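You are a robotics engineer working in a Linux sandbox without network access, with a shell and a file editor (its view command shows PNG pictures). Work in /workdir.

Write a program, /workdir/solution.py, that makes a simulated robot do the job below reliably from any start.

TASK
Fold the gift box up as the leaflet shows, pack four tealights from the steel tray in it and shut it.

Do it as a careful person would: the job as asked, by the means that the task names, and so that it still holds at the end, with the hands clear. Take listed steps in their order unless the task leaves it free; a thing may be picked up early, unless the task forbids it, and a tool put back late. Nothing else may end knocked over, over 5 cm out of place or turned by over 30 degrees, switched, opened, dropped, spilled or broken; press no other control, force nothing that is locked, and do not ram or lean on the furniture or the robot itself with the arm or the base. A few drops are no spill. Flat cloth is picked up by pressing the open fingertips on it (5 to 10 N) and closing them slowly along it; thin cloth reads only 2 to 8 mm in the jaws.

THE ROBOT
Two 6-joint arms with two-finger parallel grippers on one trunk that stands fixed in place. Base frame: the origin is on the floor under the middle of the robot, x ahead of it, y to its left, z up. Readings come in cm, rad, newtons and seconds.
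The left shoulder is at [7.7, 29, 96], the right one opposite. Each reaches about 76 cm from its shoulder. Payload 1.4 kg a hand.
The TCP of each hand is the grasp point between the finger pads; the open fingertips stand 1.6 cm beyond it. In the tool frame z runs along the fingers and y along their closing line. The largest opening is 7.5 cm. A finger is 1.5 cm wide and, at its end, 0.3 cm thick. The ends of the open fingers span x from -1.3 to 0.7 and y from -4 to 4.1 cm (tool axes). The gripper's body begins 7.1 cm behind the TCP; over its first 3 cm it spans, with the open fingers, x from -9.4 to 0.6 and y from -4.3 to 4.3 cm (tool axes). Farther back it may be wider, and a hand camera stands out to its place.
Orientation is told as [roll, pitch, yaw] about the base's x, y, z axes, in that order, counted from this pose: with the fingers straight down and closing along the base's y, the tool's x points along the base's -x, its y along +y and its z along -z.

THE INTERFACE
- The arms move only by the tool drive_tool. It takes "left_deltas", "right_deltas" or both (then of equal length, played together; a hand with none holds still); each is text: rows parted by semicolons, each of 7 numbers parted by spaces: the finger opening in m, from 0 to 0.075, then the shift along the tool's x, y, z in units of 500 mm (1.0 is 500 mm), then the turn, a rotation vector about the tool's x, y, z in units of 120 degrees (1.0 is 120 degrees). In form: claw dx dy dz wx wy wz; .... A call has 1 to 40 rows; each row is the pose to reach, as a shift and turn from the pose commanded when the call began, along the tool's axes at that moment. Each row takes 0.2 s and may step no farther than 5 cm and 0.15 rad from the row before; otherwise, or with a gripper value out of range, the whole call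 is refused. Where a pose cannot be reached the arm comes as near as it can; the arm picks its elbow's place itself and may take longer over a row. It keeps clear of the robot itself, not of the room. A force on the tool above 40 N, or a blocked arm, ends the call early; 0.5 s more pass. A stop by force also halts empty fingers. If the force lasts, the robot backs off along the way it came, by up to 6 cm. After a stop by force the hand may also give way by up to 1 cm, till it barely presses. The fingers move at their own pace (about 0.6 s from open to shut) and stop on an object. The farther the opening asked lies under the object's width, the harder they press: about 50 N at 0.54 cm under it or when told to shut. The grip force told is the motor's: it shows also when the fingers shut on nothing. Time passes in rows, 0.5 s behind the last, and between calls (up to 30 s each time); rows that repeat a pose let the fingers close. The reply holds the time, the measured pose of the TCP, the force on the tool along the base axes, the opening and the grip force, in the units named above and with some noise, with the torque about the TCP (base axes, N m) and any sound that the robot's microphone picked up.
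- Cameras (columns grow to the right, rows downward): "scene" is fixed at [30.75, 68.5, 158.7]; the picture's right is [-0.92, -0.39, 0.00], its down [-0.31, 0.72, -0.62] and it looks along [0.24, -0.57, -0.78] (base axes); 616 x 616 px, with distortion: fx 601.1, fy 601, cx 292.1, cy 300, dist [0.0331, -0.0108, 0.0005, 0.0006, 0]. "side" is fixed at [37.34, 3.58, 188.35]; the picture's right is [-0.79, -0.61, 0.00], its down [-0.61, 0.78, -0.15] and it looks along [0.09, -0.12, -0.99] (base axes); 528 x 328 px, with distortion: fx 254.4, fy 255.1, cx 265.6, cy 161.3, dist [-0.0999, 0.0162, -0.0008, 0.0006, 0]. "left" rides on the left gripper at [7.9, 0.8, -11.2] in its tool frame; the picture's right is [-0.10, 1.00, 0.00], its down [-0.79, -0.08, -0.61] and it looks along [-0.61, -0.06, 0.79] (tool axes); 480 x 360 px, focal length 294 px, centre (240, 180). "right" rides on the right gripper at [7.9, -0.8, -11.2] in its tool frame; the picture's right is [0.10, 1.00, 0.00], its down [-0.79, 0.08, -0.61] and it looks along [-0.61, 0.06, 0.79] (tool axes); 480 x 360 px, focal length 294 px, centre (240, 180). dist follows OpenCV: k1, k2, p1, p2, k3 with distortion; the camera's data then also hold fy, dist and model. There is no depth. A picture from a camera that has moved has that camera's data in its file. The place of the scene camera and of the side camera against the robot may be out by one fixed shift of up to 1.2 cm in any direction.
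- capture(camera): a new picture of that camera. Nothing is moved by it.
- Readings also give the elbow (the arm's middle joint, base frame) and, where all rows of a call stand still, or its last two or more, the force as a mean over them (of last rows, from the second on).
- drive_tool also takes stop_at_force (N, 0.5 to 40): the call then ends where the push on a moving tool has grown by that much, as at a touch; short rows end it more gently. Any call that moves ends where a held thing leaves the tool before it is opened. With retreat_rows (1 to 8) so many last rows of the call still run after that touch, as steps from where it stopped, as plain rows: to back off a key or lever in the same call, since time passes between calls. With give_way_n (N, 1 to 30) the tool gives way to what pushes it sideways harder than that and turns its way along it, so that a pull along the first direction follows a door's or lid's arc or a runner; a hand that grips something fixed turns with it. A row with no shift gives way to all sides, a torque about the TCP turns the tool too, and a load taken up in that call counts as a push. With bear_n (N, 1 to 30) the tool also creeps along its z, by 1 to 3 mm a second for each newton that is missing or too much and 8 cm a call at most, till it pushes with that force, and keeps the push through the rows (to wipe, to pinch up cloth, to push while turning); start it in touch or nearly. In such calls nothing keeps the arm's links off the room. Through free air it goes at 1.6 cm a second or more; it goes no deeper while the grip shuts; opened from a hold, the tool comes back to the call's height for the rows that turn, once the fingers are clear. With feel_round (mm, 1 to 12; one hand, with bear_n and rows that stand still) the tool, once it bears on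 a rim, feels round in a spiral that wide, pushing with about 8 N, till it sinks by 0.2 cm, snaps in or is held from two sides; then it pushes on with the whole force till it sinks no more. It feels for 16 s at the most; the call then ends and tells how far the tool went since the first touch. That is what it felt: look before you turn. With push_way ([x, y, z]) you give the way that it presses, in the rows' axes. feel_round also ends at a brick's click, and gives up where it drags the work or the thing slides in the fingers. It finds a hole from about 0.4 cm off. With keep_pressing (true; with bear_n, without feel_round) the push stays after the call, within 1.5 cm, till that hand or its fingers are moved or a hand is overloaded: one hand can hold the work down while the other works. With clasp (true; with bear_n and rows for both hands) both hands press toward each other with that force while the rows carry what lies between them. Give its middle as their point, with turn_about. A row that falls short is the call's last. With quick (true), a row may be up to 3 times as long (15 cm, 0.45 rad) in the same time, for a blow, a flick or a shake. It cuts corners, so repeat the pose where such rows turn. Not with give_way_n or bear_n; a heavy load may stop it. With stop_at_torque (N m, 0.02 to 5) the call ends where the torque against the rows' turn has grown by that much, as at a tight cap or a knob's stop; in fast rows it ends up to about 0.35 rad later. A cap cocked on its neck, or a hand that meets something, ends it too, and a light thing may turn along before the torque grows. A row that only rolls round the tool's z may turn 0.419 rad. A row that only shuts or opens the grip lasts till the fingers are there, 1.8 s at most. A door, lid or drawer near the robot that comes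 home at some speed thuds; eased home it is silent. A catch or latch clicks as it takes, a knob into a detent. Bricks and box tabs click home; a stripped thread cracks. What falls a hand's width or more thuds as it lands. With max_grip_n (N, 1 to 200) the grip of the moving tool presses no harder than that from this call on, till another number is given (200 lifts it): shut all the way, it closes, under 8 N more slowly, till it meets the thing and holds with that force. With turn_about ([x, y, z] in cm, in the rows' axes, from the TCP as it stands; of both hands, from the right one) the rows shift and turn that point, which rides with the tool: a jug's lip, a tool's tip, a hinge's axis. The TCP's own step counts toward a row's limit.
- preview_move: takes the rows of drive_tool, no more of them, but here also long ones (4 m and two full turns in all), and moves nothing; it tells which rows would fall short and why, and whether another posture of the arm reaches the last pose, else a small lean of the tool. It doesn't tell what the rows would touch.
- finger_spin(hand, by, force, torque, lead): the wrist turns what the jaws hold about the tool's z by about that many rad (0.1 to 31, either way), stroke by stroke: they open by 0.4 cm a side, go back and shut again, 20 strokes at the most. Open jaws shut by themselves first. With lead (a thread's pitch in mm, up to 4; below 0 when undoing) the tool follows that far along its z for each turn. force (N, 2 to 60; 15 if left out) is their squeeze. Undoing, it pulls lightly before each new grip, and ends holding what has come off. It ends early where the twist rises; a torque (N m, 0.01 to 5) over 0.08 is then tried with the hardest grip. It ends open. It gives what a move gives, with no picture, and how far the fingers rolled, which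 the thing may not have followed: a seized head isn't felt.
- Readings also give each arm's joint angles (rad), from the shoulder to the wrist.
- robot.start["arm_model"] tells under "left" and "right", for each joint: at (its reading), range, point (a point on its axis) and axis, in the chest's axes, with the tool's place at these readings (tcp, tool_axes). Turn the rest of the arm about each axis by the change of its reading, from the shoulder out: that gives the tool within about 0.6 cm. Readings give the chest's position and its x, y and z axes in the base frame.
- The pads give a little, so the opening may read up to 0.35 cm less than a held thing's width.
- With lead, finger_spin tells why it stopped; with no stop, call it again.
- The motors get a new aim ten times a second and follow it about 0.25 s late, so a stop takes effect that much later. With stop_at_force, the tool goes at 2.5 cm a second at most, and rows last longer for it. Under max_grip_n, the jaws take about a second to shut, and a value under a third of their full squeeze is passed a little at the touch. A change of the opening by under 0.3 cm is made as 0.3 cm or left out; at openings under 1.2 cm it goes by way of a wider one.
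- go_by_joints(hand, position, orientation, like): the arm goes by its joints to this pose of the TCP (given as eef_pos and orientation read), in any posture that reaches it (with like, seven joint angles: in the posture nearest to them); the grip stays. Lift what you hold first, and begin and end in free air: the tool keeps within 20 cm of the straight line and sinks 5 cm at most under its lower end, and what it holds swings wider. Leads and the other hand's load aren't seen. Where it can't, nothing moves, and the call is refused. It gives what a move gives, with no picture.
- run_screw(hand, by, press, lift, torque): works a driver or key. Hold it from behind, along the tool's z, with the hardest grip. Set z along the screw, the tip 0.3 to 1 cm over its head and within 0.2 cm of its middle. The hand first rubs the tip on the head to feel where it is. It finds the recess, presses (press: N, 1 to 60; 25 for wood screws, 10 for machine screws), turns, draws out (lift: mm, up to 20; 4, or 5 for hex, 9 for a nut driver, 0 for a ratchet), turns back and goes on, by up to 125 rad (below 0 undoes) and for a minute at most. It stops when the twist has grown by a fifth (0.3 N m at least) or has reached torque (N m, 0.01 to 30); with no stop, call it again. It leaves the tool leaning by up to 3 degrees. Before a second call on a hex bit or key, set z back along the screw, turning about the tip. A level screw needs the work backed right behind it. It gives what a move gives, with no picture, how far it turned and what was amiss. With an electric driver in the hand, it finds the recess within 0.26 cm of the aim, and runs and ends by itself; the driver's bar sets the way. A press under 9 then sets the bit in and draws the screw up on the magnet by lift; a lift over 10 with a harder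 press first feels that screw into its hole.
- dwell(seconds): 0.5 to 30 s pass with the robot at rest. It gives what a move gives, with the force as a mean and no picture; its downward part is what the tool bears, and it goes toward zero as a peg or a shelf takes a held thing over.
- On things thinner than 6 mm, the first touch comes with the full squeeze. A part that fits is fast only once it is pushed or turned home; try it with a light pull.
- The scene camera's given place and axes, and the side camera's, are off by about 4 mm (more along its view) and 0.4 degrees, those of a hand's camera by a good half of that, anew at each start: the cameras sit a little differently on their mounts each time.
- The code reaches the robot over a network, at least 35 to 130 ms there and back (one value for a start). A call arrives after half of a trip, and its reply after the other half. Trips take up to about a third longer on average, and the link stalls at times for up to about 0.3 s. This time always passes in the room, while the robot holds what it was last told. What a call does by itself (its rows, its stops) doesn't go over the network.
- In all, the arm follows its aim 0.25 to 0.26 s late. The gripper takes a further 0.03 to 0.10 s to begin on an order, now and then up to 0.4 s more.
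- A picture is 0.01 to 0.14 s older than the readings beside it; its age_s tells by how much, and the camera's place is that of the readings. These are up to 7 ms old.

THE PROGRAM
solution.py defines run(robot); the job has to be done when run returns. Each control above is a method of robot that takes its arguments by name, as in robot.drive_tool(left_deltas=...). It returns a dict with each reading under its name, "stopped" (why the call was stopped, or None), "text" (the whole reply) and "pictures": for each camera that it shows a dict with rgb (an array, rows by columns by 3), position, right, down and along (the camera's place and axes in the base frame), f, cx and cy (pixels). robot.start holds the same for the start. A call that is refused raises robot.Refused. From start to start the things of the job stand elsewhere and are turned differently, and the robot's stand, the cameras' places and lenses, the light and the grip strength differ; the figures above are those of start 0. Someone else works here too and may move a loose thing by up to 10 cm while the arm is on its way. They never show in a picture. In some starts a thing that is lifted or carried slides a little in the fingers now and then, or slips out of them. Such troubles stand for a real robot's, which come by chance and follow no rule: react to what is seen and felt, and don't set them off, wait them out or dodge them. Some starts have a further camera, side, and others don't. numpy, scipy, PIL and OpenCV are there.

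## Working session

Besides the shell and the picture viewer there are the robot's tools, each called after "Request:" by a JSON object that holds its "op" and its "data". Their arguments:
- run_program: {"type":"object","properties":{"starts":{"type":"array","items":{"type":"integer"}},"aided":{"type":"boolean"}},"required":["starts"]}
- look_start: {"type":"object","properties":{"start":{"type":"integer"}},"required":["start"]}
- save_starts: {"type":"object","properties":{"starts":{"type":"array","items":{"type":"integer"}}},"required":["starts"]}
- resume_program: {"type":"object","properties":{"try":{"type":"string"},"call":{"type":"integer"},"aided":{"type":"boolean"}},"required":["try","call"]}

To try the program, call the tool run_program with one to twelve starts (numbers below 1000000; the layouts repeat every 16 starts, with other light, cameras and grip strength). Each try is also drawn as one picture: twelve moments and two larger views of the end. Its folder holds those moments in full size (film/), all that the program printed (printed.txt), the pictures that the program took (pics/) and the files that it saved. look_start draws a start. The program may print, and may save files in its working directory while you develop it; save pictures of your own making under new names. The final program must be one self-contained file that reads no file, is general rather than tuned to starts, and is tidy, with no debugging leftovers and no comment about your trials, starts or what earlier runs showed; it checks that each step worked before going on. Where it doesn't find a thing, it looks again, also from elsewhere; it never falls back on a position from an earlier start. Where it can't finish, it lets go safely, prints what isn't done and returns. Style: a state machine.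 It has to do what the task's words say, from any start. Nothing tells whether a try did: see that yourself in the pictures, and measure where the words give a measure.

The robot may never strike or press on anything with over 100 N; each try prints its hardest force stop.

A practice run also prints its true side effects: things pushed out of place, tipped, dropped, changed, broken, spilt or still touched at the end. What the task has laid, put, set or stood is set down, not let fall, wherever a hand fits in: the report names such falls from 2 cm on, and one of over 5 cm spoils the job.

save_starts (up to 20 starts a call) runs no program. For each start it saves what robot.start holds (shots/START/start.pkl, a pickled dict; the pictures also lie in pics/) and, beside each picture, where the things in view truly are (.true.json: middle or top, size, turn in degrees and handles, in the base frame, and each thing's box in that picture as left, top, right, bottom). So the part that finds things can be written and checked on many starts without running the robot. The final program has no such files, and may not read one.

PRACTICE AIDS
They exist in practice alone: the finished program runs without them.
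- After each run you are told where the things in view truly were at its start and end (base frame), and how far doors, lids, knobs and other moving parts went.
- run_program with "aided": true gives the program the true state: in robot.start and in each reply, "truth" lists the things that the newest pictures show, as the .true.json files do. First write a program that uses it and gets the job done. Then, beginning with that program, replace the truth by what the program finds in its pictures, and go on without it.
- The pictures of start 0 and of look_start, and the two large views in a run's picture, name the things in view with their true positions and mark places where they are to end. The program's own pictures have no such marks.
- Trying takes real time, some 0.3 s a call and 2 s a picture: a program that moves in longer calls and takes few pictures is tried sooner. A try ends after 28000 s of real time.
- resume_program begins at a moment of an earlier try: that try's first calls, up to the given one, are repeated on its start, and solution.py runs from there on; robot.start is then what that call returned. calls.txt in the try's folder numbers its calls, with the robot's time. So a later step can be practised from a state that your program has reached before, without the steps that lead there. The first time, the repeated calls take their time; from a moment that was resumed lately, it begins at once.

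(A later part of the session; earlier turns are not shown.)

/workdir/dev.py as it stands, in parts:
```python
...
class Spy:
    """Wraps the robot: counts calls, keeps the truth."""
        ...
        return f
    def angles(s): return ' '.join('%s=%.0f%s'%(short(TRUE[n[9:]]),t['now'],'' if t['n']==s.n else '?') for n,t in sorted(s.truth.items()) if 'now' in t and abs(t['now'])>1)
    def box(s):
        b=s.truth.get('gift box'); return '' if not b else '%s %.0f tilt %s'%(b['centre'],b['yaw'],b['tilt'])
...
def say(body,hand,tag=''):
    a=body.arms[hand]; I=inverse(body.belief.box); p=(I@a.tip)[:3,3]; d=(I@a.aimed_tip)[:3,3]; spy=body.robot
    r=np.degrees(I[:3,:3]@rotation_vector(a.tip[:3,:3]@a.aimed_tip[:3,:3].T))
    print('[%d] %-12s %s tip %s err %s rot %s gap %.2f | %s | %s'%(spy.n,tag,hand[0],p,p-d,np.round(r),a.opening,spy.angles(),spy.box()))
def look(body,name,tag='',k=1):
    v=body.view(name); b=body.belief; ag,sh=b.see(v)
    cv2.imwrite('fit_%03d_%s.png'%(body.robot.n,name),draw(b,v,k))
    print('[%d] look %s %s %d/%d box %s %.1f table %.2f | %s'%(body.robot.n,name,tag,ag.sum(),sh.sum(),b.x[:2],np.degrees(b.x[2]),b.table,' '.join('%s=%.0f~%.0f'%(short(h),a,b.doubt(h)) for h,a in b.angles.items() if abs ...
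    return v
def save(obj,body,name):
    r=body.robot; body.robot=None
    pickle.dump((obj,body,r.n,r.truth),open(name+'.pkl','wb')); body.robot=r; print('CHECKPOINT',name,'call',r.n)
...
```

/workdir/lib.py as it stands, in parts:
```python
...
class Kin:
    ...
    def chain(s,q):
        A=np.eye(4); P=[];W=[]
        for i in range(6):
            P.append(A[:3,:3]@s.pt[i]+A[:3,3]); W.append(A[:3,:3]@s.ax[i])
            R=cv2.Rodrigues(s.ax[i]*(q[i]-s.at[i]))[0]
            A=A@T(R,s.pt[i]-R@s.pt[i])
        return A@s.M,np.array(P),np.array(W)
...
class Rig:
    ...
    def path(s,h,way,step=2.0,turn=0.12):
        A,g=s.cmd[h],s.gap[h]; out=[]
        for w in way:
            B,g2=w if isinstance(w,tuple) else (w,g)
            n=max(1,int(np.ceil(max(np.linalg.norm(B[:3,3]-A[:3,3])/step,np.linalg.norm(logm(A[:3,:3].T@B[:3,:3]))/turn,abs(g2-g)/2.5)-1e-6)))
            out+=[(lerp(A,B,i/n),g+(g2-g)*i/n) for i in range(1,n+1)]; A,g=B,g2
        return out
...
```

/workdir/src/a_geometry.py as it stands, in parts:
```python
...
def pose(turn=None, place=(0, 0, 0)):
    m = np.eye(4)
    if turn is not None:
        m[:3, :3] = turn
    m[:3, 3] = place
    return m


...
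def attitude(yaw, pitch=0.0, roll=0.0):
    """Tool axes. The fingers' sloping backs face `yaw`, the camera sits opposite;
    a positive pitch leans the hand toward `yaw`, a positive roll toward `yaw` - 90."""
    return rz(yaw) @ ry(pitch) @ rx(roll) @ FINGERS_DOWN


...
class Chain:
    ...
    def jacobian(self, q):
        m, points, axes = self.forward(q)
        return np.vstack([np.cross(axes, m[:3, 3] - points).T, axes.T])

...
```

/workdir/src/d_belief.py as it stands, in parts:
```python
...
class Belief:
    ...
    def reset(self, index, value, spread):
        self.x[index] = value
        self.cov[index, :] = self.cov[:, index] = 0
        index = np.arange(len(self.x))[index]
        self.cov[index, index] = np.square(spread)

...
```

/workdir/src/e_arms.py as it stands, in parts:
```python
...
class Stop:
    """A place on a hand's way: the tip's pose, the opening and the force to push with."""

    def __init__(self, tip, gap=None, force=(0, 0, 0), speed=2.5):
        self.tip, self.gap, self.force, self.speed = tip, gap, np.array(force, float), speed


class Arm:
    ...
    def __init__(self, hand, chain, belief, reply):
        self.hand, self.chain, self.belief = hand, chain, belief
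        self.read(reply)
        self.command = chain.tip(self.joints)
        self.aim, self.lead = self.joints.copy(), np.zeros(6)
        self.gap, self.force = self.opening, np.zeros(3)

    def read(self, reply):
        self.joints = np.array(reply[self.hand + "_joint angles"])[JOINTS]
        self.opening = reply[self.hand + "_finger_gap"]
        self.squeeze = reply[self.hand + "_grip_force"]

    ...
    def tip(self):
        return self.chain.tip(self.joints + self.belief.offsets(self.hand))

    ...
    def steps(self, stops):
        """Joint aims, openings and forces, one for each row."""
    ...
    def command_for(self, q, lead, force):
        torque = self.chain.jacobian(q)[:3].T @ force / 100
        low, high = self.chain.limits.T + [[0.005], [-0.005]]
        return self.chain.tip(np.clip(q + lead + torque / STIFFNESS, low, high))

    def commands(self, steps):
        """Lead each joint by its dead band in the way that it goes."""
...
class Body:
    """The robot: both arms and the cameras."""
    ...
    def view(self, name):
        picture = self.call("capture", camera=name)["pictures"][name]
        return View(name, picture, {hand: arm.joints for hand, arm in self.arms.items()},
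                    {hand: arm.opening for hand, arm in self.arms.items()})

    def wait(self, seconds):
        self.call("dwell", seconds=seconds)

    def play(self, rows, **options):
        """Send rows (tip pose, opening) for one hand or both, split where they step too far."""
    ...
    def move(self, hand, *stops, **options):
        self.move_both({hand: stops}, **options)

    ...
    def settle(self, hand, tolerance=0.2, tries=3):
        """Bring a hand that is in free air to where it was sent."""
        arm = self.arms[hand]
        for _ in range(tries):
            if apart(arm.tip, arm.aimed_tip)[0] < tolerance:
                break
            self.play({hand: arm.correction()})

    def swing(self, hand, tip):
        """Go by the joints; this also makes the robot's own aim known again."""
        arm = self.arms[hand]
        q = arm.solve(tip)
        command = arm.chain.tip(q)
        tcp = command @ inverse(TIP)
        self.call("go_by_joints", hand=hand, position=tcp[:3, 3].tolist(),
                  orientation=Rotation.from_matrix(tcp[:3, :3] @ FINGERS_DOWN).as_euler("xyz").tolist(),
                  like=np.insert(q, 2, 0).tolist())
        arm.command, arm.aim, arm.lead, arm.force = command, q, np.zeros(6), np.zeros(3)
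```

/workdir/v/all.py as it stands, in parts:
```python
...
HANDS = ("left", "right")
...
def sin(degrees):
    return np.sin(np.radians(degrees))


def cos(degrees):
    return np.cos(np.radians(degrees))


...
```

View /workdir/start0/pics/000_scene.png

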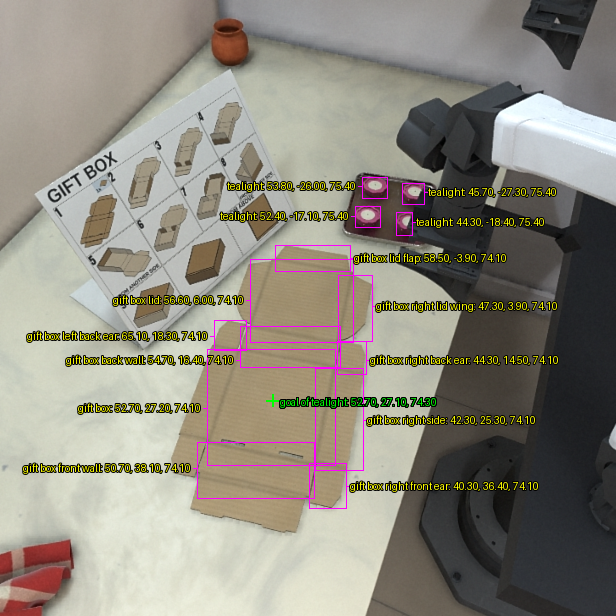

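View /workdir/runs/007_start4/film.png

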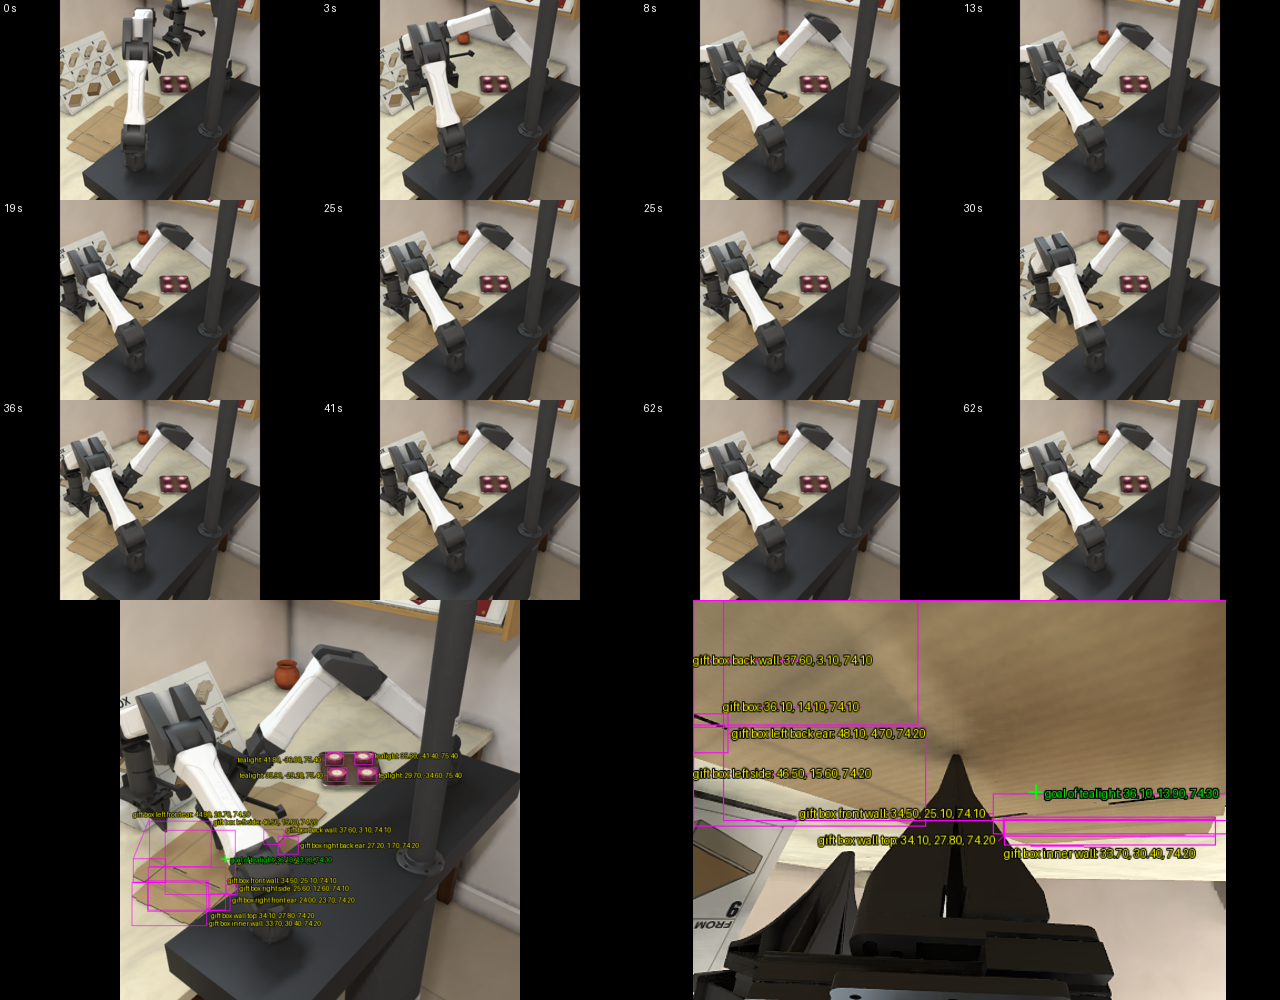

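```bash
cd /workdir; ls v | head -80; cat mont.py; cat shots/4/pics/*left.true.json 2>/dev/null | head -60; ls shots/4 shots/4/pics
```

```text
a.png
all.py
b.png
blank.png
blank_avg.npy
cal.pkl
leaf.png
left.png
sc0.png
sc1.png
side.png
top.png
import sys, cv2, numpy as np
# mont.py out cols scale files...
out,cols,k=sys.argv[1],int(sys.argv[2]),float(sys.argv[3]); ims=[]
for f in sys.argv[4:]:
    im=cv2.resize(cv2.imread(f),None,fx=k,fy=k,interpolation=cv2.INTER_CUBIC if k>1 else cv2.INTER_AREA)
    cv2.putText(im,f.split('/')[-1][:-4],(4,14),0,0.5,(0,255,255),1); ims.append(im)
H=max(i.shape[0] for i in ims); W=max(i.shape[1] for i in ims); rows=-(-len(ims)//cols)
o=np.zeros((rows*H,cols*W,3),np.uint8)
for n,i in enumerate(ims): o[n//cols*H:n//cols*H+i.shape[0],n%cols*W:n%cols*W+i.shape[1]]=i
cv2.imwrite(out,o)
{"time_s": 0.0, "things": [{"name": "gift box", "centre": [36.0, 14.0, 74.1], "size": [16.3, 17.3, 0.3], "yaw": -172.0, "tilt": 0, "foot_top_z": [74.0, 74.3], "box": [330, 11, 480, 167]}, {"name": "tealight", "centre": [29.7, -34.6, 75.4], "size": [4.9, 4.9, 2.0], "yaw": 81.0, "tilt": 0, "foot_top_z": [74.4, 76.4], "box": [0, 86, 34, 126]}, {"name": "gift box inside", "top": [36.0, 13.8, 74.3], "size": [13.6, 13.6], "yaw": -172.0}, {"name": "tealight", "centre": [41.8, -36.0, 75.4], "size": [4.9, 4.9, 2.0], "yaw": 61.0, "tilt": 0, "foot_top_z": [74.4, 76.4], "box": [33, 166, 72, 197]}, {"name": "tealight", "centre": [35.9, -29.2, 75.4], "size": [4.9, 4.9, 2.0], "yaw": 101.0, "tilt": 0, "foot_top_z": [74.4, 76.4], "box": [53, 125, 95, 162]}, {"name": "tealight", "centre": [35.6, -41.4, 75.4], "size": [4.9, 4.9, 2.0], "yaw": 41.0, "tilt": 0, "foot_top_z": [74.4, 76.4], "box": [0, 137, 16, 167]}, {"name": "steel tray", "centre": [35.7, -35.3, 74.6], "size": [17.0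, 19.0, 1.2], "yaw": -139.0, "tilt": 0, "foot_top_z": [74.0, 75.2], "box": [0, 55, 120, 206]}, {"name": "gift box right lid wing", "centre": [29.5, -9.1, 74.1], "handles": [[28.4, -10.4, 74.1]], "moves": "turns", "axis": [-0.14, 0.99, 0.0], "pivot": [31.3, -8.5, 74.1], "now": 0.0, "shut_open": [90.0, 0.0], "box": [160, 45, 282, 102]}, {"name": "gift box right back ear", "centre": [27.1, 1.6, 74.1], "handles": [[27.8, -0.4, 74.1]], "moves": "turns", "axis": [-0.99, -0.14, 0.0], "pivot": [26.6, 4.2, 74.1], "now": 0.0, "shut_open": [90.0, 0.0], "box": [276, 5, 333, 62]}, {"name": "gift box lid", "centre": [39.0, -7.5, 74.1], "moves": "turns", "axis": [-0.99, -0.14, 0.0], "pivot": [37.8, 0.6, 74.1], "now": 0.0, "shut_open": [90.0, 0.0], "box": [158, 68, 307, 192]}, {"name": "gift box back wall", "centre": [37.5, 3.0, 74.1], "moves": "turns", "axis": [-0.99, -0.14, 0.0], "pivot": [37.2, 5.4, 74.1], "now": -0.0, "shut_open": [90.0, 0.0], "box": [286, 52, 341, 174]}, {"name": "gift box right side", "centre": [25.5, 12.5, 74.1], "moves": "turns", "axis": [-0.14, 0.99, 0.0], "pivot": [27.9, 12.8, 74.1], "now": 0.0, "shut_open": [90.0, 0.0], "box": [328, 0, 480, 51]}, {"name": "gift box lid flap", "centre": [40.4, -17.5, 74.1], "handles": [[40.5, -18.7, 74.1]], "moves": "turns", "axis": [-0.99, -0.14, 0.0], "pivot": [40.1, -15.5, 74.1], "now": 0.0, "shut_open": [90.0, 0.0], "box": [137, 107, 202, 190]}, {"name": "gift box left lid wing", "centre": [48.5, -6.5, 74.1], "handles": [[50.0, -7.3, 74.1]], "moves": "turns", "axis": [0.14, -0.99, 0.0], "pivot": [46.6, -6.4, 74.1], "now": 0.0, "shut_open": [90.0, 0.0], "box": [207, 172, 303, 207]}, {"name": "gift box left back ear", "centre": [47.9, 4.5, 74.1], "handles": [[47.3, 2.3, 74.1]], "moves": "turns", "axis": [-0.99, -0.14, 0.0],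 "pivot": [47.6, 7.2, 74.1], "now": 0.0, "shut_open": [90.0, 0.0], "box": [305, 173, 318, 194]}, {"name": "gift box right front ear", "centre": [24.0, 23.6, 74.1], "handles": [[24.1, 25.9, 74.1]], "moves": "turns", "axis": [0.99, 0.14, 0.0], "pivot": [24.3, 20.7, 74.1], "now": -0.0, "shut_open": [90.0, 0.0]}]}shots/4:
pics
start.pkl

shots/4/pics:
000_left.json
000_left.png
000_left.true.json
000_right.json
000_right.png
000_right.true.json
000_scene.json
000_scene.png
000_scene.true.json
000_side.json
000_side.png
000_side.true.json
```

View /workdir/v/leaf.png

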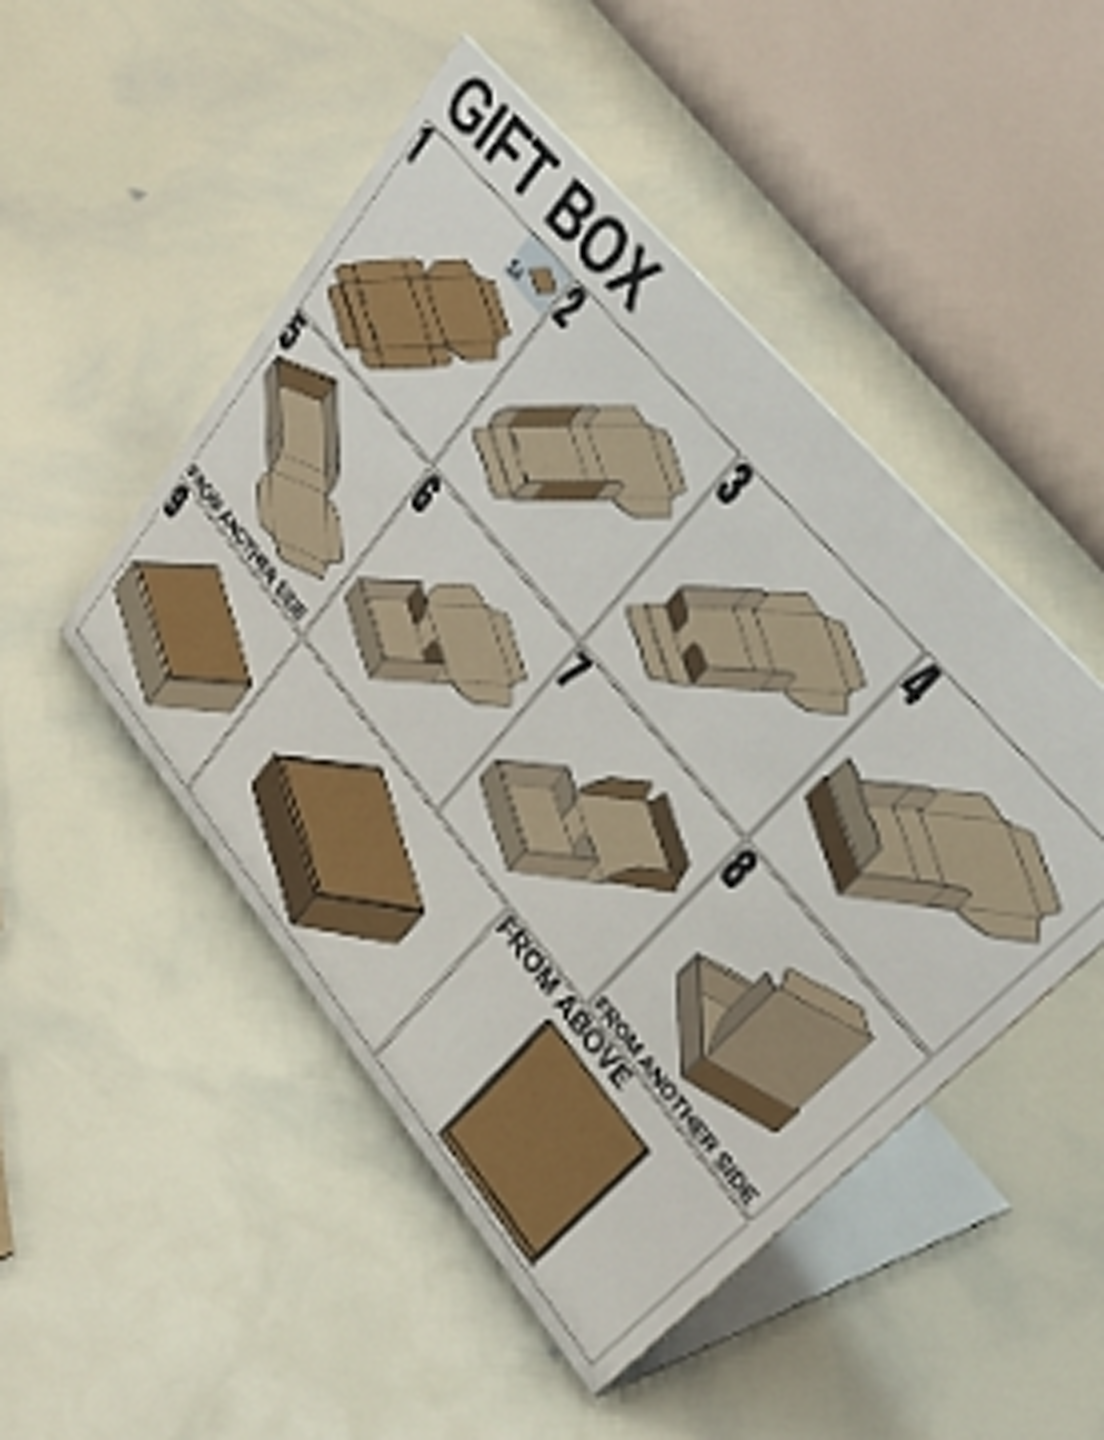

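View /workdir/v/blank.png

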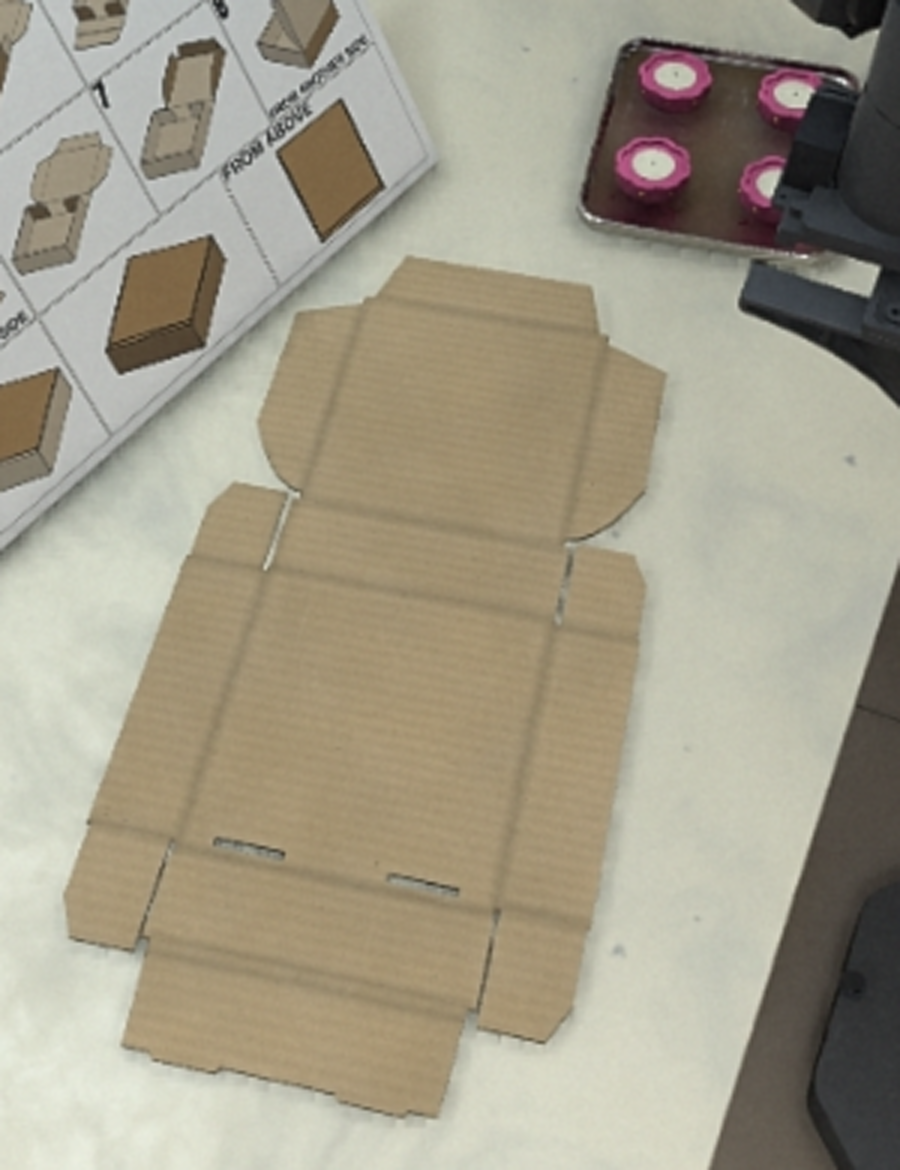

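```bash
cd /workdir; python3 mont.py v/a.png 3 1 runs/007_start4/fit_010_left.png runs/007_start4/fit_011_right.png runs/007_start4/pics/032_left.png runs/007_start4/pics/038_left.png runs/007_start4/pics/039_right.png runs/007_start4/pics/040_side.png
```

```text
(no output)
```

View /workdir/v/a.png

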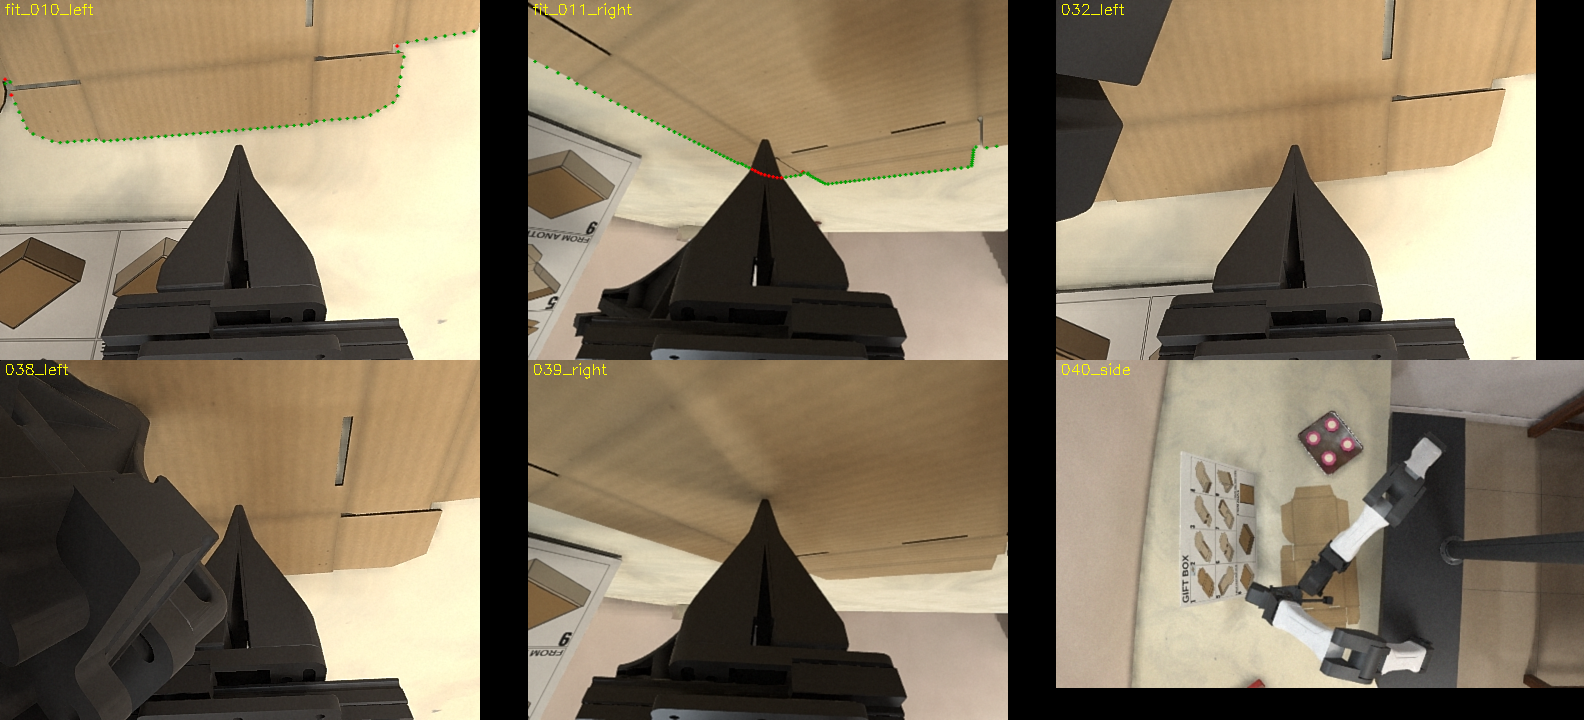

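```bash
cd /workdir; python3 - <<'E'
import re
s=open('src/e_arms.py').read()
s=s.replace('''    """A place on a hand's way: the tip's pose, the opening and the force to push with."""

    def __init__(self, tip, gap=None, force=(0, 0, 0), speed=2.5):
        self.tip, self.gap, self.force, self.speed = tip, gap, np.array(force, float), speed
''','''    """A place on a hand's way: the tip's pose, the opening, and the force to push with
    at a point that lies `aside` along the fingers' closing line."""

    def __init__(self, tip, gap=None, force=(0, 0, 0), speed=2.5, aside=0.0):
        self.tip, self.gap, self.speed = tip, gap, speed
        self.force = np.r_[force, np.cross(aside * tip[:3, 1], force)]
''')
s=s.replace("self.gap, self.force = self.opening, np.zeros(3)","self.gap, self.force = self.opening, np.zeros(6)")
s=s.replace("torque = self.chain.jacobian(q)[:3].T @ force / 100","torque = self.chain.jacobian(q).T @ force / 100")
s=s.replace("command, q, np.zeros(6), np.zeros(3)","command, q, np.zeros(6), np.zeros(6)")
open('src/e_arms.py','w').write(s)
s=open('dev.py').read()
s=s.replace("gap %.2f | %s | %s'%(spy.n,tag,hand[0],p,p-d,np.round(r),a.opening,","gap %.2f grip %.1f | %s | %s'%(spy.n,tag,hand[0],p,p-d,np.round(r),a.opening,a.squeeze,")
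s=s.replace("'%s=%.0f%s'%(short","'%s=%.1f%s'%(short").replace("abs(t['now'])>1)","abs(t['now'])>0.5)")
s+='''START=int(os.getcwd().split('start')[-1]) if 'start' in os.getcwd() else -1
'''
open('dev.py','w').write(s)
E
cat > solution.py <<'E'
import sys; sys.path.insert(0,'/workdir')
from dev import *
def run(robot):
    spy=Spy(robot); b=Body(spy); be=b.belief; t=spy.truth['gift box']
    be.x[:4]=[*t['centre'][:2],np.radians(t['yaw']),74]; be.reset(3,74,0.1)
    L,R=HANDS
    def S(p,yaw,pitch=0,roll=0,gap=None,F=(0,0,0),v=2.5,aside=0): return Stop(be.box@pose(attitude(yaw,pitch,roll),p),gap,be.box[:3,:3]@F,v,aside)
    b.swing(L,S([0,-3,14],150,10).tip)
    look(b,'scene'); look(b,L)
    b.move(L,S([-8,0,12],90,10)); look(b,L)
    b.move(L,S([-9.7,0,4],90,0)); look(b,L)
    b.move(L,S([-9.7,0,1],90,0,-2)); b.settle(L); say(b,L)
    b.view('side'); save(None,b,'pre')
    # tool y = box -X for yaw 90; inner finger is at -y
    P,N={4:(14,8),20:(20,12),36:(10,5)}[START]
    def pinch(t,g,P,share=1.0,gap=None,d=-5.95,v=1.0): return S([d-g/2*cos(t),0,0.26+g/2*sin(t)],90,0,t,gap=gap,F=(0,0,-P),aside=-g/2*share,v=v)
    b.move(L,pinch(-2,7.5,0,v=0.5),pinch(-2,7.5,P,0.6)); say(b,L,'down')
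    b.move(L,pinch(-2,7.0,P,0.8,gap=7.0),pinch(-2,6.9,P,0.8,gap=0),*[pinch(-2,6.9,P,0.8)]*4,max_grip_n=N) if False else None
    a=b.arms[L]
    rows=a.commands(a.steps([pinch(-2,6.95,P,0.8)]*6)); rows=[(r[0],0) for r in rows]; a.gap=0
    b.play({L:rows},max_grip_n=N); say(b,L,'closed')
    for t in (0,3,6,10,15,20,25,30,35,40):
        g=a.opening
        b.move(L,pinch(t,g,P)); say(b,L,'t=%d'%t)
        if t in(10,25): b.view(L); b.view('side')
    b.view(L); b.view('side')
    b.move(L,pinch(40,a.opening,0)); say(b,L,'unload')
    a.gap=a.opening; b.move(L,S([-9,0,4],90,0,30,gap=7.5),S([-9,0,9],90,0,0)); say(b,L,'off')
    b.wait(2); say(b,L,'wait'); b.wait(20); say(b,L,'wait20'); b.view(L)
E
```

```text
(no output)
```

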